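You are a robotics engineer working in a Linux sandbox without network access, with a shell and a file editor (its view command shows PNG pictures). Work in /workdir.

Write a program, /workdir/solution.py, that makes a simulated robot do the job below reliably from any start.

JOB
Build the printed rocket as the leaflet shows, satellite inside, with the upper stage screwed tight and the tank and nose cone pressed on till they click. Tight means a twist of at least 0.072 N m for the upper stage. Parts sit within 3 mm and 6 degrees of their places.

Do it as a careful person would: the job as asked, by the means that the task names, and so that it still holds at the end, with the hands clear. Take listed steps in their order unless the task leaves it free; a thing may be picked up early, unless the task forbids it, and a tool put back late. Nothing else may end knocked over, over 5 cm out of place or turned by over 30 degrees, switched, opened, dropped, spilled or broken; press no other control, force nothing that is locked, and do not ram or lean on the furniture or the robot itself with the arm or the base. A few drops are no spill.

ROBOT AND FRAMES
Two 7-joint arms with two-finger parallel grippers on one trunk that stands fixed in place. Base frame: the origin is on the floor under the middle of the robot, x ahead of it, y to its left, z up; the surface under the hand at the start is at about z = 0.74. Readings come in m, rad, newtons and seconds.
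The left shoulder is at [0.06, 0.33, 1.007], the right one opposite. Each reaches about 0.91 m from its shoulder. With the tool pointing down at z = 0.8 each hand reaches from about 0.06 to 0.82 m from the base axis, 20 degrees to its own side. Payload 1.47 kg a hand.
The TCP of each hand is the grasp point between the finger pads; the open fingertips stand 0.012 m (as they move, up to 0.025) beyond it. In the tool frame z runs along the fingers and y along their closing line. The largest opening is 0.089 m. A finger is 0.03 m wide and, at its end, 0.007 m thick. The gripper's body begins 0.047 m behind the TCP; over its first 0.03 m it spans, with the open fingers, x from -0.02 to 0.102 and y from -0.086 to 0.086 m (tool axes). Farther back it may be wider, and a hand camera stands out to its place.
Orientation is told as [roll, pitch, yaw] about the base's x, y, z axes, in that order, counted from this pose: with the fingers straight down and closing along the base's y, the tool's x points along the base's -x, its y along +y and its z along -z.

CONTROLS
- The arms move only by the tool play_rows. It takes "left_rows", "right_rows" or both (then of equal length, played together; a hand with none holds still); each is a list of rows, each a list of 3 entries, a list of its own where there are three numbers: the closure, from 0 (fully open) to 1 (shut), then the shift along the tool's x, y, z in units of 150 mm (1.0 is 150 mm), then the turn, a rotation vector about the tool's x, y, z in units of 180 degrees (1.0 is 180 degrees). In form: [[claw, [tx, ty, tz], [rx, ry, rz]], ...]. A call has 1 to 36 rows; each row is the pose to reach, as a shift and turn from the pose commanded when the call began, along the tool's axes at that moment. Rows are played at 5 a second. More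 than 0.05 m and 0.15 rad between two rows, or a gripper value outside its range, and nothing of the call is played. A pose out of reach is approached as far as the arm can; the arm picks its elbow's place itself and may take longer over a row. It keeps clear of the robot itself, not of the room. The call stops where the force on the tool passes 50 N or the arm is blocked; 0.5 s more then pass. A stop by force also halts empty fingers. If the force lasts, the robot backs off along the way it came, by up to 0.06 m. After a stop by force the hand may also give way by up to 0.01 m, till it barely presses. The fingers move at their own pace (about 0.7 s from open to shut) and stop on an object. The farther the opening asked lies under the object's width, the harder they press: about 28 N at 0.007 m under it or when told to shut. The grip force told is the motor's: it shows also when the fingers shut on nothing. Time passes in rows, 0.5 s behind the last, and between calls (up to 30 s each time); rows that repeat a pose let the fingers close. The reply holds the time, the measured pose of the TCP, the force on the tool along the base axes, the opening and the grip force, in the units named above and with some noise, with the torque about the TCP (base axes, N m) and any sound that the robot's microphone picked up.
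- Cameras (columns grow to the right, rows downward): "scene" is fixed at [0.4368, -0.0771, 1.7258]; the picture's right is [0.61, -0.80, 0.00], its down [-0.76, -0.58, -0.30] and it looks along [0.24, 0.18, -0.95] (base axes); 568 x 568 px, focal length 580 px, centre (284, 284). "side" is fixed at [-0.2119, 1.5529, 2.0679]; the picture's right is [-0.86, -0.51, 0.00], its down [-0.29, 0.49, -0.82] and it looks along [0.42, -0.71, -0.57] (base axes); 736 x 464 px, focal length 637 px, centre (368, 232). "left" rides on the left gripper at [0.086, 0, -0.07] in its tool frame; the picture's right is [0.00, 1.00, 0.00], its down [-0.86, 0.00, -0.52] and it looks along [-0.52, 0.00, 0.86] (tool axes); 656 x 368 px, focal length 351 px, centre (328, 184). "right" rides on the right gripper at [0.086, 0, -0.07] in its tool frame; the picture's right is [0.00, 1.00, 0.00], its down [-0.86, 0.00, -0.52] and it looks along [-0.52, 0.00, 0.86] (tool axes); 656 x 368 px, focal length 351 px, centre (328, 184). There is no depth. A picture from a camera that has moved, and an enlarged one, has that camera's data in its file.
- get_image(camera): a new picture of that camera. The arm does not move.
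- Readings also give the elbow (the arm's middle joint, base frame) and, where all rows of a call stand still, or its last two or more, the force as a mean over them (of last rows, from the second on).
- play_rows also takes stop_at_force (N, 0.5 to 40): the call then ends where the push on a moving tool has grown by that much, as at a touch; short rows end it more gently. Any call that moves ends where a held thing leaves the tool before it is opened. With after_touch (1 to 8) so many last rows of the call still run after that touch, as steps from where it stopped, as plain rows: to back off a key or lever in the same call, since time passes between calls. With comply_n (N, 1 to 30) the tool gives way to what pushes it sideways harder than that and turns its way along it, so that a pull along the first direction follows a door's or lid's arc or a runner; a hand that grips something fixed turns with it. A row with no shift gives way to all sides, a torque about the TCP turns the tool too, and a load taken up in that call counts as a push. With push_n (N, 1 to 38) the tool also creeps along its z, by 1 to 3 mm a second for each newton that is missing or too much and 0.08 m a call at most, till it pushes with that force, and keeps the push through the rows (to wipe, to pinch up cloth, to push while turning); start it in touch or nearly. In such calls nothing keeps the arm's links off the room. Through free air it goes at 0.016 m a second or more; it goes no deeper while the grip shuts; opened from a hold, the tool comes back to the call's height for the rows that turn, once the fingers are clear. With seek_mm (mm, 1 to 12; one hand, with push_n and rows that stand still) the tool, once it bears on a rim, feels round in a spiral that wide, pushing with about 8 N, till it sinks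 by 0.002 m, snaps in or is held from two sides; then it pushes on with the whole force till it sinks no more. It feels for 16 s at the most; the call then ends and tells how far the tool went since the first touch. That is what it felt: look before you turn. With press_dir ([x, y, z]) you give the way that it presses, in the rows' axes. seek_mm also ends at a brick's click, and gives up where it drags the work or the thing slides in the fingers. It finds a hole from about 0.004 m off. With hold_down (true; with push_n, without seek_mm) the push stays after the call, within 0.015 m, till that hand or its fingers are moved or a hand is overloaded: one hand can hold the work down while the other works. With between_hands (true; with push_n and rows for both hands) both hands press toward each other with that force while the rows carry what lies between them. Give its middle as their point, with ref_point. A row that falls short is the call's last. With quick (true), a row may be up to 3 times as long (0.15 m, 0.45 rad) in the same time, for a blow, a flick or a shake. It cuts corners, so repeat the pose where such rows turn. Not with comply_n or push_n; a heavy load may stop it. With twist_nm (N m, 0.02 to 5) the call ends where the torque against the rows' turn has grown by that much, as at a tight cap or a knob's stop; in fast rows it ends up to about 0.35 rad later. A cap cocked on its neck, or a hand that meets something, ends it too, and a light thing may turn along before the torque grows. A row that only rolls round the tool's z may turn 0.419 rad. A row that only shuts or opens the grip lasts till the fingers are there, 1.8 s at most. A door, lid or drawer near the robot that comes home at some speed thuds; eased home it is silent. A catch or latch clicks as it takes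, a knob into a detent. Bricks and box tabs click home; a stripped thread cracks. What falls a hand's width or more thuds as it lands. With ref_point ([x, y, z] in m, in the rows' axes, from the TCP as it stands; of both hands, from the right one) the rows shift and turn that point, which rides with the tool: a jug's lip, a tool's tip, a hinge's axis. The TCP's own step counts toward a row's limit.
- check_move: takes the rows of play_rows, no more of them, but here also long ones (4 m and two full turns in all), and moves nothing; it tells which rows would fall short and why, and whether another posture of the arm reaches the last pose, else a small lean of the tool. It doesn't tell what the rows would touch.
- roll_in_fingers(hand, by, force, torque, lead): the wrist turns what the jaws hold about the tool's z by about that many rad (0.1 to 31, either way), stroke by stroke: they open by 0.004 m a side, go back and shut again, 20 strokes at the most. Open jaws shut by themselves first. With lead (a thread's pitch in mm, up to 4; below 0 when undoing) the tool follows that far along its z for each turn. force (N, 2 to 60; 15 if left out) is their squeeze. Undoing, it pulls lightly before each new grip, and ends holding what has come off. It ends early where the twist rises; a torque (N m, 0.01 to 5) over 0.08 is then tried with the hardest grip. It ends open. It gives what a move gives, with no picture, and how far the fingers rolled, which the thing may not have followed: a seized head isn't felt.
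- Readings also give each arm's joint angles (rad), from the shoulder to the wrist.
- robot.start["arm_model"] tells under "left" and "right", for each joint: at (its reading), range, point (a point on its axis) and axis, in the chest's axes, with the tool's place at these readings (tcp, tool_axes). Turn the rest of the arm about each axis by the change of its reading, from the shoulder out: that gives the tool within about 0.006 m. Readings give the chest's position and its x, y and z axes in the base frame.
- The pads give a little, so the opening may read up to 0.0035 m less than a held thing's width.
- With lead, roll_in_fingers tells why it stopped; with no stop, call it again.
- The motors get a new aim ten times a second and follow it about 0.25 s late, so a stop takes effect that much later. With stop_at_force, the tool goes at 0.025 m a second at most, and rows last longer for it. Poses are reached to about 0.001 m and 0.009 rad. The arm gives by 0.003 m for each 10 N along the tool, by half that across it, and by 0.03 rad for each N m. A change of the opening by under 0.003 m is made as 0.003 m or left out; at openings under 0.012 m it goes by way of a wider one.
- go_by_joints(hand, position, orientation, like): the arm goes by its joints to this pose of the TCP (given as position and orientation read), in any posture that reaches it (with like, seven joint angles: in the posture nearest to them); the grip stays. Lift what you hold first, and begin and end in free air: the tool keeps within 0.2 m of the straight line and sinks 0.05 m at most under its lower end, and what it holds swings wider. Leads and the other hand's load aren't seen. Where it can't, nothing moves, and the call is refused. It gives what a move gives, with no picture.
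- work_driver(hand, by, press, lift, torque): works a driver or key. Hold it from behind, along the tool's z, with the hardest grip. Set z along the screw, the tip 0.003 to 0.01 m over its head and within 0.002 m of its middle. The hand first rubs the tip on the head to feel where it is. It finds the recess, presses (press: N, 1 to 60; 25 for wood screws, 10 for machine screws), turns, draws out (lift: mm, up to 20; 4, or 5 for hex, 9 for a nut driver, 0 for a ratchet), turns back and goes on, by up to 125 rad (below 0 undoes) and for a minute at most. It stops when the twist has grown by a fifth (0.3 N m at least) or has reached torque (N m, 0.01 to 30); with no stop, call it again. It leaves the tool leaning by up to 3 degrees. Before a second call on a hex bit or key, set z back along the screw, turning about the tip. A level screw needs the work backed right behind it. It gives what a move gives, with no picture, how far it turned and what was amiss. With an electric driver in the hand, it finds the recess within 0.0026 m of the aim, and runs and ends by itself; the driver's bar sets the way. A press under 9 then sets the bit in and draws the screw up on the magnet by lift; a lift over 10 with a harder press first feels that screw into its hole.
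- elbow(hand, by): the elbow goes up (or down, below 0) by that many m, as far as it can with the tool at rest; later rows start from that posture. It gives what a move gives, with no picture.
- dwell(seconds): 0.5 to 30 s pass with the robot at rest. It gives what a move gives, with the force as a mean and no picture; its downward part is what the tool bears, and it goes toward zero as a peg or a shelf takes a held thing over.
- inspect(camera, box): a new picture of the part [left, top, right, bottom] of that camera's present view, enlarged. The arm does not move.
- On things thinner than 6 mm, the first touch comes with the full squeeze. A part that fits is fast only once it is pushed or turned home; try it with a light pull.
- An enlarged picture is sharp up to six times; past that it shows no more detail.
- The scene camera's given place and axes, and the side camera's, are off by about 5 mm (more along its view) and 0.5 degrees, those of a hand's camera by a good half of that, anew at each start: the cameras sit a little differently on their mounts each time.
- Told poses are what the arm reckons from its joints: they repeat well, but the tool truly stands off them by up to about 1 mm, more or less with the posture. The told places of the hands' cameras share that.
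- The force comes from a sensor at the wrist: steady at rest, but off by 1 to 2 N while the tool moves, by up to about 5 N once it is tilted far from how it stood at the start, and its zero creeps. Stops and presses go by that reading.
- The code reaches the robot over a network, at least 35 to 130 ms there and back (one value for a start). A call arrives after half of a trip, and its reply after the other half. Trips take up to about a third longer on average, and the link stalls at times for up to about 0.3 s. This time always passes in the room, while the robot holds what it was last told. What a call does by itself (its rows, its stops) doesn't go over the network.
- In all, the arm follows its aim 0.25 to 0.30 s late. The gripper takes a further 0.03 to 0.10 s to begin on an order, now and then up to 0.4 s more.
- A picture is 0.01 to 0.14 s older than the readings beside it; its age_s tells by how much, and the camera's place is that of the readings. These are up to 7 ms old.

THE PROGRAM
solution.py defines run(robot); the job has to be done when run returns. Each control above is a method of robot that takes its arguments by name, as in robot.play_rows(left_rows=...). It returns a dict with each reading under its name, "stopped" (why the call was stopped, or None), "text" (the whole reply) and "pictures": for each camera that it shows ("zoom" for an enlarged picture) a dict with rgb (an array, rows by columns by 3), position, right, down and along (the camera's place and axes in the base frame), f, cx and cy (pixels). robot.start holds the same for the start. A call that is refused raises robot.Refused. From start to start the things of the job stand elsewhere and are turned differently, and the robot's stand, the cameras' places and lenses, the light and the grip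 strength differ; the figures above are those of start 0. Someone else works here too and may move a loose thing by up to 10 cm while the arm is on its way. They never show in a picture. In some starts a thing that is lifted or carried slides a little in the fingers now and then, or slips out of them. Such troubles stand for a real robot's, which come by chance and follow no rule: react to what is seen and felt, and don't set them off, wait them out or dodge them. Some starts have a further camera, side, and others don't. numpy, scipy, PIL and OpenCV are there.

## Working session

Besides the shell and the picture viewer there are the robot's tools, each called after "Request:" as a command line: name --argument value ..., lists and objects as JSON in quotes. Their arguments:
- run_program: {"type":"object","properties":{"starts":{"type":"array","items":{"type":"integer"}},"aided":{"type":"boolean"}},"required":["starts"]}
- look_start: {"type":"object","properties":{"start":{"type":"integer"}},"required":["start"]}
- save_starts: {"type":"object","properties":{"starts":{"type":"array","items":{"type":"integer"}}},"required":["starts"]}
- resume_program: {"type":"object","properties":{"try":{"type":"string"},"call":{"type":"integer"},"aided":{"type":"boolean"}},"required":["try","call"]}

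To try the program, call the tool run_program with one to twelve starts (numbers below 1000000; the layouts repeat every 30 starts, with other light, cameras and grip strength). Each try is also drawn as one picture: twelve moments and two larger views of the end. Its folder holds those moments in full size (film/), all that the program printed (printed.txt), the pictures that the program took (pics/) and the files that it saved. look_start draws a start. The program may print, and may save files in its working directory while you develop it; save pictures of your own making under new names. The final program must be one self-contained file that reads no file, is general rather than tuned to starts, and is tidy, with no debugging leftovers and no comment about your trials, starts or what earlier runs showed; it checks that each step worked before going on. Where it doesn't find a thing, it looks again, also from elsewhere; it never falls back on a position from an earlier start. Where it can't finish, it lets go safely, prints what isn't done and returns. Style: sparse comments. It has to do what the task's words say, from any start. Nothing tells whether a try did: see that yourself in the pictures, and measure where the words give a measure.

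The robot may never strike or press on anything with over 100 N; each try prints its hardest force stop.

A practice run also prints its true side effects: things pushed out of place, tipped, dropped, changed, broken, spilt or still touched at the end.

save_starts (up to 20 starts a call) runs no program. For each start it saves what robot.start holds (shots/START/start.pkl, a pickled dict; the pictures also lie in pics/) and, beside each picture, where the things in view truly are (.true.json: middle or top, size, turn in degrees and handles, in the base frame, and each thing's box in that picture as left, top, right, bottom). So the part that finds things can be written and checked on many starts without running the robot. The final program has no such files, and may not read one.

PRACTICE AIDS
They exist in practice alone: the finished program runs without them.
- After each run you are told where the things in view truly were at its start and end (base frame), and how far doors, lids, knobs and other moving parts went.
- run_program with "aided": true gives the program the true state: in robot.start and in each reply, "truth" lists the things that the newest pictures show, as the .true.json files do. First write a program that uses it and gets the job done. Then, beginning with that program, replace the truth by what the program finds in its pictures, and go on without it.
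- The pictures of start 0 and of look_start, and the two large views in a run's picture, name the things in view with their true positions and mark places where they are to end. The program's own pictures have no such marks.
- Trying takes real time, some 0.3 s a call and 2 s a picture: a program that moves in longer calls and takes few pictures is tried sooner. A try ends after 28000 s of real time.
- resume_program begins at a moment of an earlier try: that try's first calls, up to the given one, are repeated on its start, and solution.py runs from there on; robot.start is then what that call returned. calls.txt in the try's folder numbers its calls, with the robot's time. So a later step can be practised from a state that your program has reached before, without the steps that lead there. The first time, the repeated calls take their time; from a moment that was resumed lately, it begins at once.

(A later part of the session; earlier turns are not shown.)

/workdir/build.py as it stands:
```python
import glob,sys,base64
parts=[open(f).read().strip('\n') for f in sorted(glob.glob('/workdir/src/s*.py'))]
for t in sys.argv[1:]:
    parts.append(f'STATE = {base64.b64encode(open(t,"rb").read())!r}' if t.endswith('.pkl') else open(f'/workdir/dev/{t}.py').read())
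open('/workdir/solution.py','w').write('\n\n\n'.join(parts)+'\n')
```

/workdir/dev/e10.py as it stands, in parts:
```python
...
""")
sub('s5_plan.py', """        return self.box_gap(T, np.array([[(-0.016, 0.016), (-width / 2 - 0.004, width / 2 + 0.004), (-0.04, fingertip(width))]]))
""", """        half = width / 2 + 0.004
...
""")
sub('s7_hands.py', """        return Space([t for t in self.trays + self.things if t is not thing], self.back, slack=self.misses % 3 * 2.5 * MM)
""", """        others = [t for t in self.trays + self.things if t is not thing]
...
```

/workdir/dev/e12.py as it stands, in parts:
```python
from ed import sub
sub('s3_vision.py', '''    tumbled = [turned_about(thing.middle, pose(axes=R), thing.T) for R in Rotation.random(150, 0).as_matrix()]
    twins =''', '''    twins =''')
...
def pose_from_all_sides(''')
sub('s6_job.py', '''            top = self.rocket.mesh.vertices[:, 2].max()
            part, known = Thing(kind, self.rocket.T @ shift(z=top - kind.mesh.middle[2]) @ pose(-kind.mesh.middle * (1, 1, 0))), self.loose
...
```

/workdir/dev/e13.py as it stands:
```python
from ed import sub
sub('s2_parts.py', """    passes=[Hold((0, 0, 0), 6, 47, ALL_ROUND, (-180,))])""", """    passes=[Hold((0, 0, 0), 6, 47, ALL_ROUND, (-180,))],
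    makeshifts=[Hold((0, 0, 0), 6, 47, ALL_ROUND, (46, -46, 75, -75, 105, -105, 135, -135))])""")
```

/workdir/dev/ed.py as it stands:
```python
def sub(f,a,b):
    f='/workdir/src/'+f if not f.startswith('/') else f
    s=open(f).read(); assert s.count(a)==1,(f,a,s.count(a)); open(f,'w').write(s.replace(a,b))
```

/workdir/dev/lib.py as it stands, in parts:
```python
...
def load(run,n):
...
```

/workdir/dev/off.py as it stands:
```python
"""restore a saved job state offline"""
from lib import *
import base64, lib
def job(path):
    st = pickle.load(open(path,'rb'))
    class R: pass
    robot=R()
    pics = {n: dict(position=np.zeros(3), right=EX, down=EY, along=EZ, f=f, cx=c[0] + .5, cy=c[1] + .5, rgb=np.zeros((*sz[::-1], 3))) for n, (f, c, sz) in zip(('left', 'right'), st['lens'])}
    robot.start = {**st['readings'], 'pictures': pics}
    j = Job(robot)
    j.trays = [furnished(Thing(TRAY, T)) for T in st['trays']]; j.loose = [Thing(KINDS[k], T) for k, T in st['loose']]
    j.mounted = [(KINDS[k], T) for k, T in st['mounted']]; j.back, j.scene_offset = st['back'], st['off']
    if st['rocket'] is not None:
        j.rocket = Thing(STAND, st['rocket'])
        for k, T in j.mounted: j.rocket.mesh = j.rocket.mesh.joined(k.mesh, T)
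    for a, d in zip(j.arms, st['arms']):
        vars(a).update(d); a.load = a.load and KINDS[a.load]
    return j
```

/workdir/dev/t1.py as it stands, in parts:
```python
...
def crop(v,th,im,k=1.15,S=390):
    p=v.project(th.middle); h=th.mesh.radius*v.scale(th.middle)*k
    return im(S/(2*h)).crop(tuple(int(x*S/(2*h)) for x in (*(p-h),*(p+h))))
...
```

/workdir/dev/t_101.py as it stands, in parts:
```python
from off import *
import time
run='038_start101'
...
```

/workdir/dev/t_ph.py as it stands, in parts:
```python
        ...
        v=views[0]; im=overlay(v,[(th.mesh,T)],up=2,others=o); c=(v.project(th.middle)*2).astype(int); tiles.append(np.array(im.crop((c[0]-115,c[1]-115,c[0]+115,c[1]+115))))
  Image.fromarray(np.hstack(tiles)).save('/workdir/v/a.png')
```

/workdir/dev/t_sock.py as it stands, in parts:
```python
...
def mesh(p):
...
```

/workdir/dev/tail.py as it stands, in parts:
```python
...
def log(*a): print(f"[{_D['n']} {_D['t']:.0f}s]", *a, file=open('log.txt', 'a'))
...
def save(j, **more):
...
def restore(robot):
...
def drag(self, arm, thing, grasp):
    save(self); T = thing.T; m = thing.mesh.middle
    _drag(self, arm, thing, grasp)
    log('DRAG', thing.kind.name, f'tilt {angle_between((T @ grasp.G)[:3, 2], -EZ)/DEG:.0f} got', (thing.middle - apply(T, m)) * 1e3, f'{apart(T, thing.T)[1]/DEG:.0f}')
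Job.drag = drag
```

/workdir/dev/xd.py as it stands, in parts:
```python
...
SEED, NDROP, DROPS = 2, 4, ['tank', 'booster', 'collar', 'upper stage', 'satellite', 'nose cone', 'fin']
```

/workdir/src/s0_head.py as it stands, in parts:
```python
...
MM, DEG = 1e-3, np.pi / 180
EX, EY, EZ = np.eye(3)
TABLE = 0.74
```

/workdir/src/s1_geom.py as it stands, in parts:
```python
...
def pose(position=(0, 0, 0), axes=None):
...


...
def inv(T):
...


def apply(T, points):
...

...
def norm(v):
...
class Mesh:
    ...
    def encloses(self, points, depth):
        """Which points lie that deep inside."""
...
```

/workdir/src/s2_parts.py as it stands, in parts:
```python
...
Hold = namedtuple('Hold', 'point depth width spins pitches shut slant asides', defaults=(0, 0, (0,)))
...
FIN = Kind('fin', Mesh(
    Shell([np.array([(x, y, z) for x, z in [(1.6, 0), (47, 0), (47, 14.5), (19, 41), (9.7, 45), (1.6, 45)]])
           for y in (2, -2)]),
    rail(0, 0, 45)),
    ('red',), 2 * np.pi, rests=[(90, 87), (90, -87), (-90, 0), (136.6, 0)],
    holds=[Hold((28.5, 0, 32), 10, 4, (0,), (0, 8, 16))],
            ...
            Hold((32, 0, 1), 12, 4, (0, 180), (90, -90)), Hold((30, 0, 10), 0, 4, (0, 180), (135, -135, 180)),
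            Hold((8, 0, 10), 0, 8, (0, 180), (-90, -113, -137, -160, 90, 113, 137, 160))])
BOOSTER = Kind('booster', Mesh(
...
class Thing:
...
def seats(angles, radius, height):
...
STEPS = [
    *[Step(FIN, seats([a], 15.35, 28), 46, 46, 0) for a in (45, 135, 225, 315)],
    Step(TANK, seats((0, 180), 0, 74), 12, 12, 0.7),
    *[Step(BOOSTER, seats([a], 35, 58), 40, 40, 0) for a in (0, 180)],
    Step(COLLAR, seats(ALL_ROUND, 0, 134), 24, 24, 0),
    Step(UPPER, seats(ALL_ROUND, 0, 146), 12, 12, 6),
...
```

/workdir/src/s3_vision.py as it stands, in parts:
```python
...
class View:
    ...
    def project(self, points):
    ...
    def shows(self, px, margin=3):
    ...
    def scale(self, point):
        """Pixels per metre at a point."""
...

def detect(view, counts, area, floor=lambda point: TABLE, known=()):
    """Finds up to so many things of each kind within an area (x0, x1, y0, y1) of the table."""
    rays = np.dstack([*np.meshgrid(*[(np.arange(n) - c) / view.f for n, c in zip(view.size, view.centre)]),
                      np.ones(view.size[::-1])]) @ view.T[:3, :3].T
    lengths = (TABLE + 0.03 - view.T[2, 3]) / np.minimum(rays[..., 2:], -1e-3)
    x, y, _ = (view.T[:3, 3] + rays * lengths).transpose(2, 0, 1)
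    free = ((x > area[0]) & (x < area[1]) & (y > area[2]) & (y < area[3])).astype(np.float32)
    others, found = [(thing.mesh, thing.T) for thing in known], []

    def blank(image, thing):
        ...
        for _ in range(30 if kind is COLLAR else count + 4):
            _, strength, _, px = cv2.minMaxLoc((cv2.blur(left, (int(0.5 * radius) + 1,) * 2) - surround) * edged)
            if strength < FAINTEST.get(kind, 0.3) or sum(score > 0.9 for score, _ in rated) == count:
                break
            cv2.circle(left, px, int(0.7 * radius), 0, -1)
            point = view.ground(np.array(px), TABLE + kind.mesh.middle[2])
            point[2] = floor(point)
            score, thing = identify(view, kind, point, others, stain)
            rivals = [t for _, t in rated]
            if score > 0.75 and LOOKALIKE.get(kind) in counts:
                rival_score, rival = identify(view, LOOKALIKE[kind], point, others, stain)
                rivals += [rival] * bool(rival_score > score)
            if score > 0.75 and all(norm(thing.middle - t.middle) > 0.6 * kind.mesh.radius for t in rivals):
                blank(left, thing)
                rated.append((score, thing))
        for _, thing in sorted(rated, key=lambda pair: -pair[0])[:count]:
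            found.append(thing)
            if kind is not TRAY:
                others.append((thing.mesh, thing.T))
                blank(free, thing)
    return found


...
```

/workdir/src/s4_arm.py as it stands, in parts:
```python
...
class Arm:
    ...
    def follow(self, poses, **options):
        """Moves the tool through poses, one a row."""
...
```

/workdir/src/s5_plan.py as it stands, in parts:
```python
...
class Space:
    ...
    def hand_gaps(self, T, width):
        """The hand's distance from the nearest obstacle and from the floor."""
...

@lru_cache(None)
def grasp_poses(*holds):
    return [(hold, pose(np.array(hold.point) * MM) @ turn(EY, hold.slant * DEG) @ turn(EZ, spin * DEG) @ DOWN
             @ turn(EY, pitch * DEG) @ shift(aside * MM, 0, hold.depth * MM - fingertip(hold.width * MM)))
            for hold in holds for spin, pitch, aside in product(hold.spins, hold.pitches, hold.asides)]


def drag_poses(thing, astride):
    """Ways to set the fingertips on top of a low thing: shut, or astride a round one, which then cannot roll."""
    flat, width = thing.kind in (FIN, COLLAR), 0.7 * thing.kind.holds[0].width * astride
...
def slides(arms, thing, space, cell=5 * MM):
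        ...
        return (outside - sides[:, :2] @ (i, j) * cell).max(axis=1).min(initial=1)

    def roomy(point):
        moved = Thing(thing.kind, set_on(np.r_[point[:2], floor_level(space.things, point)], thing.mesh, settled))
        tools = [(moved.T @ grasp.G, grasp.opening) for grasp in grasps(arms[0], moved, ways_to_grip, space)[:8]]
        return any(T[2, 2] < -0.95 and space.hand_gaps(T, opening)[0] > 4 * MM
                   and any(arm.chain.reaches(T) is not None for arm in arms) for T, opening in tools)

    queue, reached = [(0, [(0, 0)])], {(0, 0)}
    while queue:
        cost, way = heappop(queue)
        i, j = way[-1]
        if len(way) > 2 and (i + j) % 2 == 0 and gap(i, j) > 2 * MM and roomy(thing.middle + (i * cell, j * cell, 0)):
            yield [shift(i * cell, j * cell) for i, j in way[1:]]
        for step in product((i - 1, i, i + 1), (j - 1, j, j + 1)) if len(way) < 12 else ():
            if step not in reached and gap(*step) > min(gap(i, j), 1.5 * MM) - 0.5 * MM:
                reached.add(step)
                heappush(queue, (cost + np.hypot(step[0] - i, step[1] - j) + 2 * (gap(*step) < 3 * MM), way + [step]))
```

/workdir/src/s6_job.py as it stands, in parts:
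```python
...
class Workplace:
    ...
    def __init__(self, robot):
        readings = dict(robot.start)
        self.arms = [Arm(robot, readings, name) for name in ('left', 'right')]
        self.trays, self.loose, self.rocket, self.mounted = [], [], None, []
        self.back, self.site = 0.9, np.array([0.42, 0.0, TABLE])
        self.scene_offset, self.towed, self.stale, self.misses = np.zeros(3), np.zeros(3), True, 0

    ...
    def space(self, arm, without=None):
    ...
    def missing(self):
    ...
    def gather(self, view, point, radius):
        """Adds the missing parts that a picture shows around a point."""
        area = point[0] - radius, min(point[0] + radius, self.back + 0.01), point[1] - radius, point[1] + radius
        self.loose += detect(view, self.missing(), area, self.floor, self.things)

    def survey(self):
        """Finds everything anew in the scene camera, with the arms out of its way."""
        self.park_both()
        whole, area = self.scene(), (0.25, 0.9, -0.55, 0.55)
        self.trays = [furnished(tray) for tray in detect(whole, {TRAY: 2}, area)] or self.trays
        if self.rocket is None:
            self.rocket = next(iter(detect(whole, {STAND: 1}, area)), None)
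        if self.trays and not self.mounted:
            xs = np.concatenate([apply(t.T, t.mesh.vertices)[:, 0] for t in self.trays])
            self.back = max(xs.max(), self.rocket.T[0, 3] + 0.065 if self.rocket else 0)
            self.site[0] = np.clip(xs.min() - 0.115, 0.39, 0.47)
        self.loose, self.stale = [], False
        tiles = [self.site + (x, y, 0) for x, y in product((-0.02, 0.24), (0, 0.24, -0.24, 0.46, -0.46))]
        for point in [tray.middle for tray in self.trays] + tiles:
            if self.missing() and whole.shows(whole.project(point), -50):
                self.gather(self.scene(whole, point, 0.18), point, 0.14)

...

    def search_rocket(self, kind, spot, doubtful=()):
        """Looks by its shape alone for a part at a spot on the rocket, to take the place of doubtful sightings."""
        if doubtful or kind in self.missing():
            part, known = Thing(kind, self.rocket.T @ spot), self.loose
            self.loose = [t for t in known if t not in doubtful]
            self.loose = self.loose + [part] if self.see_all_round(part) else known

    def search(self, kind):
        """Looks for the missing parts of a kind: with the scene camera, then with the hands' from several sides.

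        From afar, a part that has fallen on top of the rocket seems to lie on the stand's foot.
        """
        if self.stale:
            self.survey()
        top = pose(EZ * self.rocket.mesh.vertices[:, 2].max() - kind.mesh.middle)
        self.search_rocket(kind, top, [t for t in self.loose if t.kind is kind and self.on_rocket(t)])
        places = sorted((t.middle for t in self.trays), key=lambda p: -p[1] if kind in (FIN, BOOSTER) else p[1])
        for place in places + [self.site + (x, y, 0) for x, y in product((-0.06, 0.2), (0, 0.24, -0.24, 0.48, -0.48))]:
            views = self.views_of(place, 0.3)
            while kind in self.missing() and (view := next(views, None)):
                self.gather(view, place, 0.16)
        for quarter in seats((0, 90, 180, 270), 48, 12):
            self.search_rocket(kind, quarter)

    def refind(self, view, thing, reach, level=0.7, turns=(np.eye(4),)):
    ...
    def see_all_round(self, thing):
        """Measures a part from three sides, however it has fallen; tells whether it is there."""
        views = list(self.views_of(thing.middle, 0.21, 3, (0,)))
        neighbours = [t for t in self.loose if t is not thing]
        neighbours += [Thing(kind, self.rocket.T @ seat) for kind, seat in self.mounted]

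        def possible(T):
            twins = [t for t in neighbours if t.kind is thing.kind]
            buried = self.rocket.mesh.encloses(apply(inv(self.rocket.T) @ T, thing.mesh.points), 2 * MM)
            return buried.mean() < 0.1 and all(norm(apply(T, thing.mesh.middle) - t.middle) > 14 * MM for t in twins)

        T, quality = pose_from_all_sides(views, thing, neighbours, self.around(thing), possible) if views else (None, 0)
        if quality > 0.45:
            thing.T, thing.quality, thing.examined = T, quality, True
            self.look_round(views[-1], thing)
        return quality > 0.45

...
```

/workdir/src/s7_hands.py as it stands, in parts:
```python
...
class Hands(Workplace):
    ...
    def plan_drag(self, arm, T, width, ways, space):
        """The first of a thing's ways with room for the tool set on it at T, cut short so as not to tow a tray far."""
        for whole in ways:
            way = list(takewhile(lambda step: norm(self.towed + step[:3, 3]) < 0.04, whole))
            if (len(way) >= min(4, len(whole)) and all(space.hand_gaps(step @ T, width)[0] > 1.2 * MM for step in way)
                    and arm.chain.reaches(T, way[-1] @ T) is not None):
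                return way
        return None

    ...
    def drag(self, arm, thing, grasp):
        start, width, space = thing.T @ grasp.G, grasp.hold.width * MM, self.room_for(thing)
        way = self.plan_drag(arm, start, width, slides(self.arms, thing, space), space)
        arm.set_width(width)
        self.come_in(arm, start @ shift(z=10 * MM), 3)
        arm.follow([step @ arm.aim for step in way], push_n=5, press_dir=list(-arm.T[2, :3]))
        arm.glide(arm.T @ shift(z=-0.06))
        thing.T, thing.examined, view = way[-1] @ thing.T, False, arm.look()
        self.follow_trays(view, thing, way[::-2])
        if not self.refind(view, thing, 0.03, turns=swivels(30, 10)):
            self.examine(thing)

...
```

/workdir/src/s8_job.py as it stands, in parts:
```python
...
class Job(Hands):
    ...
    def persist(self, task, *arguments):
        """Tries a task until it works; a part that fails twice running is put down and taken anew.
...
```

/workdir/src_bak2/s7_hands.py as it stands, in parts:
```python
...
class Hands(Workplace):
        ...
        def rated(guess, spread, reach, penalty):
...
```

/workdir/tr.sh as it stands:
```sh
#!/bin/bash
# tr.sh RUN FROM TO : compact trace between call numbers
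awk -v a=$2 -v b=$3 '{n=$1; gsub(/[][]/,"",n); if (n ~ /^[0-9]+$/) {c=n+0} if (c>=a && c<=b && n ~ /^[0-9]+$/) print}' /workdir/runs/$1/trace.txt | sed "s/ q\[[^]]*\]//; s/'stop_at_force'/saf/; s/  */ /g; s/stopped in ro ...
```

```bash
cd /workdir/dev && cat xr.py && python3 - <<'E'
from ed import sub
sub('s2_parts.py','''            Hold((8, 0, 10), 0, 8, (0, 180), (-90, -113, -137, -160, 90, 113, 137, 160))])''',
'''            Hold((8, 0, 10), 0, 8, (0, 180), (-90, -113, -137, -160, 90, 113, 137, 160))],
    makeshifts=[Hold((1.6, 0, 22.5), -1.7, 3.2, (90, 270), (-90,), slant=slant, asides=(0, -9, 9, -18, 18))
                for slant in (0, 180)])''')
E
sed -i '/matplotlib/,$d' t_101.py; python3 t_101.py | tail -5; cd ..; python3 - <<'E'
s=open('dev/xr.py').read()
print(s)
E
```

```text
def run(robot):
    job, m = restore(robot)
    all(job.persist(job.mount, step) for step in STEPS[len(job.mounted):])
    job.persist(job.leave)
    left = [step.kind.name for step in STEPS[len(job.mounted):]]
    print(f'Not done: {", ".join(left)}.' if left else 'The rocket is built.')
[(5, -5), (10, -5), (15, -5), (20, -5), (25, -5), (30, -5), (35, -5)]
Grasp(cost=np.float64(1.9582365250863596), G=array([[ 0.   ,  1.   , -0.   ,  0.002],
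       [ 0.   , -0.   , -1.   ,  0.026],
       [-1.   ,  0.   , -0.   ,  0.023],
       [ 0.   ,  0.   ,  0.   ,  1.   ]]), hold=Hold(point=(1.6, 0, 22.5), depth=-1.7, width=3.2, spins=(90, 270), pitches=(-90,), shut=0, slant=0, asides=(0, -9, 9, -18, 18)), opening=0.0172)
def run(robot):
    job, m = restore(robot)
    all(job.persist(job.mount, step) for step in STEPS[len(job.mounted):])
    job.persist(job.leave)
    left = [step.kind.name for step in STEPS[len(job.mounted):]]
    print(f'Not done: {", ".join(left)}.' if left else 'The rocket is built.')
```

```bash
cd /workdir && cat > dev/x1.py <<'E'
def run(robot):
    global TRIES
    TRIES = 4
    job, m = restore(robot)
    job.towed = np.array([.018, -.006, 0])
    print(job.persist(job.mount, STEPS[len(job.mounted)]))
E
python3 build.py runs/038_start101/s118.pkl tail x1; sed -n 117,119p runs/038_start101/calls.txt
```

```text
117 259.4 s go_by_joints
118 259.4 s get_image
119 277.2 s play_rows
```

Request:
resume_program --try "038_start101" --call 118

```text
start 101: the program ran to its end; ended at 361 s after 57 calls; force stops 0; side effects: none; picture: runs/039_start101/film.png
truly, at the start (base frame, m): rocket stand middle [0.573, 0.005, 0.783], turned 135.0 degrees; rocket fin middle [0.563, 0.266, 0.766], turned -90.0 degrees; rocket fin middle [0.647, 0.266, 0.766], turned -90.0 degrees; rocket fin middle [0.563, 0.176, 0.766], turned -90.0 degrees; rocket fin middle [0.647, 0.176, 0.766], turned -90.0 degrees; rocket booster middle [0.7, 0.27, 0.785], turned 0.0 degrees; rocket booster middle [0.7, 0.18, 0.785], turned 0.0 degrees; rocket collar middle [0.66, -0.233, 0.75], turned -10.0 degrees; model satellite middle [0.541, -0.215, 0.756], turned -90.0 degrees; fuel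 tank middle [0.667, -0.158, 0.768], turned 12.0 degrees; upper stage middle [0.605, -0.163, 0.764], turned -90.0 degrees; nose cone middle [0.572, -0.261, 0.762], turned -158.0 degrees; rocket section tray middle [0.625, -0.215, 0.747], turned -90.0 degrees; fin tray middle [0.625, 0.225, 0.748], turned -90.0 degrees
truly, at the end (base frame, m): rocket stand middle [0.387, 0.004, 0.783], turned 45.0 degrees; rocket fin middle [0.561, 0.191, 0.747], turned -80.0 degrees; rocket fin middle [0.387, 0.043, 0.79], turned 90.0 degrees; rocket fin middle [0.387, -0.035, 0.79], turned -90.0 degrees; rocket fin middle [0.426, 0.005, 0.79], turned 0.0 degrees; rocket booster middle [0.718, 0.264, 0.785], turned 0.0 degrees; rocket booster middle [0.719, 0.174, 0.785], turned 0.0 degrees; rocket collar middle [0.66, -0.233, 0.75], turned -10.0 degrees; model satellite middle [0.541, -0.215, 0.756], turned -90.0 degrees; fuel tank middle [0.667, -0.158, 0.768], turned 12.0 degrees; upper stage middle [0.605, -0.163, 0.764], turned -90.0 degrees; nose cone middle [0.572, -0.261, 0.762], turned -158.0 degrees; fin tray middle [0.643, 0.218, 0.748], turned -90.0 degrees; rocket leaflet middle [0.863, -0.027, 0.873], turned -89.0 degrees; rocket section tray middle [0.625, -0.215, 0.747], turned -90.0 degrees
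Setback: missed the fin.
Setback: missed the fin.
Setback: missed the fin.
Setback: missed the fin.
False
```

```bash
cd /workdir && ./tr.sh 039_start101 119 150 175 | grep -v go_b; grep -h "grip fin" -A3 runs/038_start10[02]/trace.txt | grep -o '\[[0-9. -]*\]\[[0-9. -]*\] w[0-9.]* ' | head -12
```

```text
 119 260.9 l play [544.7 234. 855.9][ 0.2 -0.1 -59.9] w16.7 F[ 0.3 -0.2 0.3] 
[121] refind fin 0.79 moved [-0.54 -0.33 -1.25] 2.1 [574.4 240.5 745.8][-172. 87.6 88.8]
[121] grip fin [574.4 240.5 745.8][-172. 87.6 88.8] G [ 1.6 26.2 22.5][-90. 90. 0.] 17
 122 265.4 l play [555.4 235. 814.5][ -1.2 -2.4 -172.2] w16.7 F[ 0.1 -0.4 0.3] 
 123 268.1 l play {saf: 5} [554.5 235.4 775.3][ -1.2 -2.4 -172.1] w16.7 F[0.1 0.1 1.1] STOP 9 
 124 269.1 l play [554.9 235.4 776.7][ -1.2 -2.2 -172.1] w0.0 F[ 0.4 -0.1 2.6] 
 125 270.1 l play [553.6 236.1 775.4][ -1.2 -2.2 -172.1] w16.7 F[0.2 0. 0.3] 
 126 271.1 l play [554.9 234.9 814. ][ -1.2 -2.4 -171.6] w16.7 F[0.2 0. 0. ] 
 131 281.9 l play [ 330.5 450.2 1029.4][ -0.1 -0.2 -68.8] w16.7 F[ 0.3 -0.2 0.3] 
[133] refind fin 0.74 moved [ 1.2 -3.39 -0.63] 7.1 [576.1 240.1 749.7][-171.8 89.7 87.1]
[133] grip fin [576.1 240.1 749.7][-171.8 89.7 87.1] G [ 1.6 26.2 22.5][-90. 90. 0.] 17
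 134 285.5 l play [554.9 232.1 814.4][ -2.8 -0.5 -171.6] w16.7 F[ 0. -0.4 0.4] 
 135 287.7 l play {saf: 5} [554. 233.8 776.2][ -2.8 -0.5 -171.6] w16.7 F[ 0.2 -0.5 0.7] 
 136 288.8 l play [553.9 233.8 776.5][ -3.2 -0.2 -171.6] w0.0 F[ 0.2 -0.1 1.2] 
 137 289.8 l play [555.3 233.7 777.3][ -3.2 -0.2 -171.6] w16.7 F[0.6 0.1 2.6] 
 138 290.8 l play [554.5 231.7 815. ][ -2.9 0.1 -171.6] w16.7 F[ 0.2 -0.2 0.1] 
 143 306.4 l play [ 330.3 450.2 1029.2][ 0.1 0. -68.8] w14.0 F[ 0.4 -0.2 0.3] 
[145] refind fin 0.87 moved [ 0.37 -2.28 -0.7 ] 5.9 [576.3 234.2 749.3][-169.2 90. 87.7]
 146 311.9 l play [558.1 209.3 819.6][ 0.1 0. -80.2] w16.7 F[ 0.2 -0.4 0.2] 
[148] refind fin 0.81 moved [-0.59 -1.45 -1.99] 2.6 [575.7 232.8 746.1][-169. 87.5 88.1]
 149 318.9 l play [555.2 225.9 814.9][ -2.4 -0.1 -169.2] w14.0 F[ 0.2 -0.3 0.3] 
 150 319.7 l play [557.6 205.8 816.4][ -0.1 0.1 -169.1] w14.0 F[0.2 0.1 0.4] 
[578.5 215.7 790.7][ -0.3  -0.1 -89.5] w18.4 
[578.1 215.7 790.4][  0.1  -0.1 -89.5] w4.0 
[578.1 215.9 820.4][  0.2  -0.1 -89.5] w4.0 
[662.3 212.2 789.7][-88.5  15.9  -1. ] w18.8 
[662.3 212.1 789.8][-88.5  15.9  -1. ] w4.0 
[662.5 212.3 820.7][-88.5  15.9  -1. ] w4.0 
[578.6 305.2 790.4][ -0.1   0.1 -89.4] w18.8 
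[578.4 305.2 790.4][ -0.2   0.1 -89.4] w4.0 
[578.2 305.1 820.7][ -0.1   0.1 -89.4] w4.0 
[662.5 301.8 790.2][-88.5  15.8  -0.8] w18.8 
[662.4 301.8 790.3][-89.4  15.8  -0.4] w4.0 
[662.2 302.2 820.7][-89.4  15.8  -0.4] w4.0 
```

```bash
cd /workdir/dev && python3 - <<'E'
from ed import sub
sub('s2_parts.py','''(-90, -113, -137, -160, 90, 113, 137, 160))],
    makeshifts=[Hold((1.6, 0, 22.5), -1.7, 3.2, (90, 270), (-90,), slant=slant, asides=(0, -9, 9, -18, 18))
                for slant in (0, 180)])''','''(-90, -113, -137, -160, 90, 113, 137, 160))])''')
E
grep -v -e seat ../runs/038_start103/log.txt | cut -c1-140 | sed -n 8,42p | grep -v 'detect [0-9.]*s$'
cat > t_38.py <<'E'
from off import *
rows=[]
for run,p,kind,rng in (('038_start103',(0.645,0.215,0.755),FIN,(88,102,104,106,108,137)),('038_start103',(0.645,0.215,0.755),FIN,(139,141,143,168,170,172)),):
    ims=[]; p=np.array(p)
    for n in rng:
        try: v=load(run,n)
        except Exception as e: continue
        c=v.project(p).astype(int); s=int(v.scale(p)*0.075)
        if not v.shows(c,10) or len(ims)==6: continue
        im=Image.open(f'/workdir/runs/{run}/o{n:03d}.png').crop((c[0]-s,c[1]-s,c[0]+s,c[1]+s)).resize((260,260),Image.LANCZOS)
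        im=np.array(im); cv2.putText(im,str(n),(4,14),0,.5,(0,255,255)); ims.append(im)
    ims+=[np.zeros((260,260,3),'uint8')]*(6-len(ims))
    rows.append(np.hstack(ims))
Image.fromarray(np.vstack(rows)).save('/workdir/v/a.png')
E
rm -f ../v/a.png; python3 t_38.py
```

```text
[31 78s] mount [-3.73 -0.64  2.07] [-0.03 -0.16 -0.03] [395.5   3.2 740.2][ 0.   0.  45.6] [395.1   3.3 739.8][ 0.1  0.1 45.6] [395.3   3.  
[34 83s] scene error [0.13 2.23 9.32]
[49 112s] MOUNTED fin 5.1 0.9 -> 0.9
[60 130s] DROP fin 4 [378.5   2.8 833.3][   0.1    0.  -179.4]
[61 132s] !! dropped on purpose
[63 134s] detect 1.4s tra0.94 tra0.88
[64 134s] detect 8.9s fin0.72 fin0.69 boo0.72 boo0.74
[65 134s] detect 4.7s tan0.83 nos0.70 sat0.82 upp0.65 col0.70
[79 160s] EXAMINE fin 0.30 [75, 77, 79] [420.3  13.5 841.3] [395.9  -6.4 833.2][ 31.2 121.2 169.3]
[81 175s] detect 1.5s fin0.64
[99 207s] MOUNTED fin 0.1 -> 0.1
[102 213s] refind failed fin
[108 220s] EXAMINE fin 0.44 [104, 106, 108] [642.7 215.9 737.4] [647.1 193.  760.2][-175.4  162.8  -79.4]
[108 220s] !! the fin is no longer where it was
[110 232s] detect 1.2s tra0.93 tra0.89
[111 232s] detect 7.6s fin0.68 boo0.72 boo0.73
[112 232s] detect 5.0s tan0.82 nos0.70 sat0.83 upp0.65 col0.69
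[126 257s] EXAMINE fin 0.22 [122, 124, 126] [388.9  11.  835.3] [396.7  28.5 809. ][ -89.7   78.  -160.3]
[128 270s] detect 1.6s fin0.65
```

View /workdir/v/a.png

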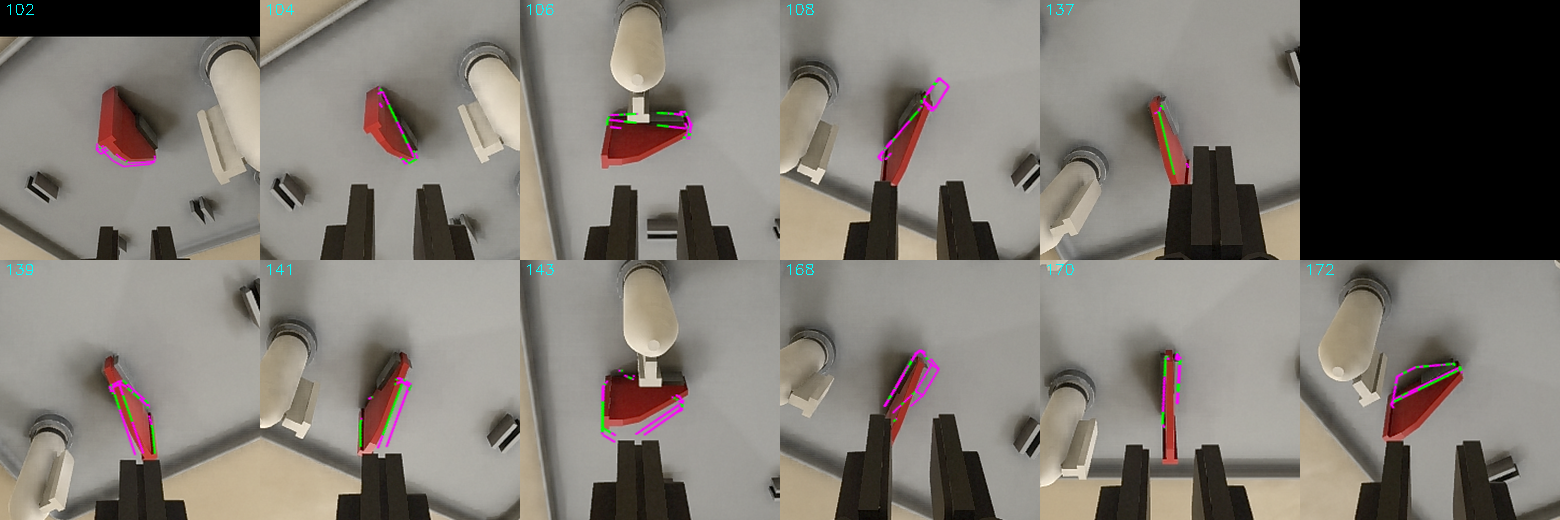

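```bash
cd /workdir/dev && python3 - <<'E'
from ed import sub
sub('s3_vision.py','''def detect(view, counts, area, floor=lambda point: TABLE, known=()):
    """Finds up to so many things of each kind within an area (x0, x1, y0, y1) of the table."""''',
'''def detect(view, counts, area, floor=lambda point: TABLE, known=(), hints=None):
    """Finds up to so many things of each kind within an area (x0, x1, y0, y1) of the table.

    What has their colour and only roughly their shape is added to `hints`.
    """''')
sub('s3_vision.py','''            rivals = [t for _, t in rated]
''','''            rivals = [t for _, t in rated] + [t for t in known if t.kind is kind]
''')
sub('s3_vision.py','''            if score > 0.75 and all(norm(thing.middle - t.middle) > 0.6 * kind.mesh.radius for t in rivals):
                blank(left, thing)
                rated.append((score, thing))
''','''            if thing is None or any(norm(thing.middle - t.middle) < 0.6 * kind.mesh.radius for t in rivals):
                continue
            if score > 0.75:
                blank(left, thing)
                rated.append((score, thing))
            elif score > 0.45 and hints is not None:
                hints.append((score, thing))
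''')
sub('s6_job.py','''self.trays, self.loose, self.rocket, self.mounted = [], [], None, []''','''self.trays, self.loose, self.hints, self.rocket, self.mounted = [], [], [], None, []''')
sub('s6_job.py','''area, self.floor, self.things)''','''area, self.floor, self.things, self.hints)''')
sub('s6_job.py','''        self.loose, self.stale = [], False''','''        self.loose, self.hints, self.stale = [], [], False''')
sub('s6_job.py','''    def search_rocket(self, kind, spot, doubtful=()):
        """Looks by its shape alone for a part at a spot on the rocket, to take the place of doubtful sightings."""
        if doubtful or kind in self.missing():
            part, known = Thing(kind, self.rocket.T @ spot), self.loose
''','''    def look_for(self, kind, T, doubtful=()):
        """Looks for a part lying any way near a pose, to take the place of doubtful sightings."""
        if doubtful or kind in self.missing():
            part, known = Thing(kind, T), self.loose
''')
sub('s6_job.py','''        top = pose(EZ * self.rocket.mesh.vertices[:, 2].max() - kind.mesh.middle)
        self.search_rocket(kind, top,''','''        top = self.rocket.T @ pose(EZ * self.rocket.mesh.vertices[:, 2].max() - kind.mesh.middle)
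        self.look_for(kind, top,''')
sub('s6_job.py','''        for quarter in seats((0, 90, 180, 270), 48, 12):
            self.search_rocket(kind, quarter)
''','''        hints = [t for _, t in sorted(self.hints, key=lambda hint: -hint[0]) if t.kind is kind]
        spots = [t.T for i, t in enumerate(hints) if all(norm(t.middle - u.middle) > 0.03 for u in hints[:i])]
        for T in spots[:4] + [self.rocket.T @ quarter for quarter in seats((0, 90, 180, 270), 48, 12)]:
            self.look_for(kind, T)
''')
sub('s6_job.py','''        neighbours = [t for t in self.loose if t is not thing]
        neighbours += [Thing(kind, self.rocket.T @ seat) for kind, seat in self.mounted]

        def possible(T):
            twins = [t for t in neighbours if t.kind is thing.kind]
            buried = self.rocket.mesh.encloses(apply(inv(self.rocket.T) @ T, thing.mesh.points), 2 * MM)
            return buried.mean() < 0.1 and all(norm(apply(T, thing.mesh.middle) - t.middle) > 14 * MM for t in twins)
''','''        mounted = [Thing(kind, self.rocket.T @ seat) for kind, seat in self.mounted]
        neighbours = mounted + [t for t in self.loose if t is not thing]

        def possible(T):
            points, middle = apply(T, thing.mesh.points), apply(T, thing.mesh.middle)
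            buried = self.rocket.mesh.encloses(apply(inv(self.rocket.T), points), 2 * MM)
            return ((buried | (points[:, 2] < TABLE - 2 * MM)).mean() < 0.1
                    and all(norm(middle - t.middle) > 14 * MM for t in mounted if t.kind is thing.kind))
''')
sub('s5_plan.py','''    @lru_cache(None)
    def gap(i, j):
        return (outside - sides[:, :2] @ (i, j) * cell).max(axis=1).min(initial=1)
''','''    @lru_cache(None)
    def gap(i, j):
        return (outside - sides[:, :2] @ (i, j) * cell).max(axis=1).min(initial=1)

    def touching(i, j):
        """The normals of the sides that all but touch something, on which they may snag."""
        distances = outside - sides[:, :2] @ (i, j) * cell
        return sides[(distances[distances.max(axis=1) < 3 * MM] > -2 * MM).any(axis=0), :2]
''')
sub('s5_plan.py','''    queue, reached = [(0, [(0, 0)])], {(0, 0)}
    while queue:
        cost, way = heappop(queue)
        i, j = way[-1]
        if len(way) > 2''','''    queue, reached = [(0, [(0, 0)])], set()
    while queue:
        cost, way = heappop(queue)
        i, j = way[-1]
        if (i, j) in reached:
            continue
        reached.add((i, j))
        if len(way) > 2''')
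sub('s5_plan.py','''        for step in product((i - 1, i, i + 1), (j - 1, j, j + 1)) if len(way) < 12 else ():
            if step not in reached and gap(*step) > min(gap(i, j), 1.5 * MM) - 0.5 * MM:
                reached.add(step)
                heappush(queue, (cost + np.hypot(step[0] - i, step[1] - j) + 2 * (gap(*step) < 3 * MM), way + [step]))
''','''        normals = touching(i, j)
        for step in product((-1, 0, 1), repeat=2) if len(way) < 12 else ():
            there = i + step[0], j + step[1]
            if gap(*there) > min(gap(i, j), 1.5 * MM) - 0.5 * MM:
                toll = 2 * (gap(*there) < 3 * MM) + 5 * (normals @ step > 0.25).any()
                heappush(queue, (cost + norm(step) + toll, way + [there]))
''')
sub('s7_hands.py','''len(way) >= min(4, len(whole)) and all(space.hand_gaps(step @ T, width)[0] > 1.2 * MM for step in way)''','''len(way) > 1 and all(space.hand_gaps(step @ T, width)[0] > 1.2 * MM for step in way)''')
sub('/workdir/dev/tail.py','''    log('DRAG', thing.kind.name, f'tilt''','''    log('DRAG', thing.kind.name, 'towed', self.towed * 1e3, f'tilt''')
E
python3 t_101.py | head -15
```

```text
['[ 630.43 -217.7   740.  ] [0.   0.   0.12]', '[642.29 218.8  740.  ] [0.   0.   0.02]']
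[575.11 240.75 748.22] [-172.23   88.71   87.02]
[(0, -5), (5, -10), (10, -10), (15, -10), (20, -10)]
[(0, -5), (5, -5), (10, -5), (15, -5), (20, -5), (25, -5)]
[(0, -5), (5, -10), (10, -15), (15, -15), (20, -15), (25, -15)]
[(0, -5), (5, -10), (10, -10), (15, -10), (20, -10), (25, -10), (30, -10)]
[(0, -5), (5, -5), (10, -5), (15, -5), (20, -5), (25, -5), (30, -5), (35, -5)]
[(0, -5), (5, -10), (10, -15), (15, -15), (20, -20)]
[(0, -5), (5, -10), (10, -15), (15, -15), (20, -15), (25, -20), (30, -20)]
[(0, -5), (5, -10), (10, -15), (15, -15), (20, -15), (25, -15), (30, -15), (35, -15)]
[(0, -5), (5, -10), (10, -10), (15, -10), (20, -10), (25, -10), (30, -10), (35, -10), (40, -10)]
[(0, -5), (5, -10), (10, -15), (15, -15), (20, -15), (25, -20), (30, -25), (35, -25)]
[(0, -5), (5, -5), (10, -5), (15, -5), (20, -5), (25, -5), (30, -5), (35, -5), (40, -5), (45, -5)]
[(0, -5), (5, -10), (10, -15), (15, -15), (20, -15), (25, -20), (30, -20), (35, -20), (40, -20)]
Grasp(cost=np.float64(1.1273419448156559), G=array([[ 0.498,  0.865,  0.052,  0.022],
```

```bash
cd /workdir/dev && python3 - <<'E'
from ed import sub
sub('s7_hands.py','''        arm.follow([step @ arm.aim for step in way], push_n''','''        arm.follow(np.repeat(way, 2, axis=0) @ arm.aim, push_n''')
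E
cat xd.py; cd ..;  python3 build.py runs/038_start101/s118.pkl tail x1
```

```text
# stress: lets go of some parts on the way to the rocket
_carry = Job.carry
def carry(self, arm, places, hover):
    if 'rng' not in _D:
        _D['rng'] = np.random.default_rng(int(abs(arm.robot.start['left_position'][0]) * 1e4) + SEED)
        _D['drop'] = list(_D['rng'].choice(DROPS, NDROP, replace=False))
        log('will drop', _D['drop'])
    rng = _D['rng']
    if arm.load.name in _D['drop'] and norm(arm.T[:2, 3] - self.rocket.T[:2, 3]) > 0.1 and arm.T[2, 2] < -0.85 and _D.get('last') != len(self.mounted):
        _D['drop'].remove(arm.load.name); _D['last'] = len(self.mounted)
        self.park(self.other(arm))
        options = list(self.reachable_places(arm, arm.grasp, arm.grip_width, places, hover, self.space(arm)))
        _, place, q = min(options, key=lambda option: option[0])
        path = [arm.joints] + route(arm, q, self.space(arm))
        k = int(np.argmax([norm(b - a) for a, b in zip(path, path[1:])]))
        for p in path[1:k + 1]: arm.swing_to(p)
        f = rng.choice([0.02, rng.uniform(0.02, 0.3), rng.uniform(0.02, 0.3), rng.uniform(0.3, 0.85)])
        arm.swing_to(path[k] * (1 - f) + path[k + 1] * f)
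        log('DROP', arm.load.name, f'{f:.2f}', show(arm.held.T))
        d = arm.T[:3, :3].T @ np.r_[rng.normal(0, 0.008, 2), 0.003] / 0.15
        arm.claw = 1 - (arm.width + 0.012) / OPEN; arm.load = None
        arm.call('play_rows', **{f'{arm.name}_rows': [[arm.claw, list(d * i), [0, 0, 0]] for i in (1, 2, 3)]}); arm.aim = arm.T
        raise Setback('dropped on purpose')
    return _carry(self, arm, places, hover)
Job.carry = carry
SEED, NDROP, DROPS = 2, 4, ['tank', 'booster', 'collar', 'upper stage', 'satellite', 'nose cone', 'fin']
```

Request:
resume_program --try "038_start101" --call 118

```text
start 101: the program ran to its end; ended at 341 s after 49 calls; force stops 0; side effects: none; picture: runs/040_start101/film.png
truly, at the start (base frame, m): rocket stand middle [0.573, 0.005, 0.783], turned 135.0 degrees; rocket fin middle [0.563, 0.266, 0.766], turned -90.0 degrees; rocket fin middle [0.647, 0.266, 0.766], turned -90.0 degrees; rocket fin middle [0.563, 0.176, 0.766], turned -90.0 degrees; rocket fin middle [0.647, 0.176, 0.766], turned -90.0 degrees; rocket booster middle [0.7, 0.27, 0.785], turned 0.0 degrees; rocket booster middle [0.7, 0.18, 0.785], turned 0.0 degrees; rocket collar middle [0.66, -0.233, 0.75], turned -10.0 degrees; model satellite middle [0.541, -0.215, 0.756], turned -90.0 degrees; fuel tank middle [0.667, -0.158, 0.768], turned 12.0 degrees; upper stage middle [0.605, -0.163, 0.764], turned -90.0 degrees; nose cone middle [0.572, -0.261, 0.762], turned -158.0 degrees; rocket section tray middle [0.625, -0.215, 0.747], turned -90.0 degrees; fin tray middle [0.625, 0.225, 0.748], turned -90.0 degrees
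truly, at the end (base frame, m): rocket stand middle [0.387, 0.004, 0.783], turned 45.0 degrees; rocket fin middle [0.348, 0.004, 0.79], turned 180.0 degrees; rocket fin middle [0.387, 0.043, 0.79], turned 90.0 degrees; rocket fin middle [0.387, -0.035, 0.79], turned -90.0 degrees; rocket fin middle [0.426, 0.005, 0.79], turned 0.0 degrees; rocket booster middle [0.718, 0.264, 0.785], turned 0.0 degrees; rocket booster middle [0.719, 0.174, 0.785], turned 0.0 degrees; rocket collar middle [0.66, -0.233, 0.75], turned -10.0 degrees; model satellite middle [0.541, -0.215, 0.756], turned -90.0 degrees; fuel tank middle [0.667, -0.158, 0.768], turned 12.0 degrees; upper stage middle [0.605, -0.163, 0.764], turned -90.0 degrees; nose cone middle [0.572, -0.261, 0.762], turned -158.0 degrees; rocket section tray middle [0.625, -0.215, 0.747], turned -90.0 degrees; fin tray middle [0.643, 0.218, 0.748], turned -90.0 degrees
Setback: the fin has to be taken anew.
True
```

```bash
cd /workdir && grep -v detect runs/040_start101/log.txt | cut -c1-160; python3 - <<'E'
s=open('dev/xd.py').read()
s=s.replace("SEED, NDROP, DROPS = 2, 4, ['tank', 'booster', 'collar', 'upper stage', 'satellite', 'nose cone', 'fin']","SEED, NDROP, DROPS = 5, 3, ['fin', 'fin', 'fin']\nSTEPS = STEPS[:4]\nTRIES = 8")
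open('dev/xf.py','w').write(s)
E
python3 build.py tail xf
```

```text
[126 277s] DRAG fin towed [18.22 -6.13  0.  ] tilt 0 got [ 14.51 -11.19  -1.13] 1
[139 296s] !! the fin has to be taken anew
[158 324s] passed fin [28.6 -0.  46.3][179.9   0.  179.8]
[167 341s] seat fin True 0.67 [-1.11 -0.05 -0.26] 3.1
[167 341s] MOUNTED fin -0.4 -> -0.4
```

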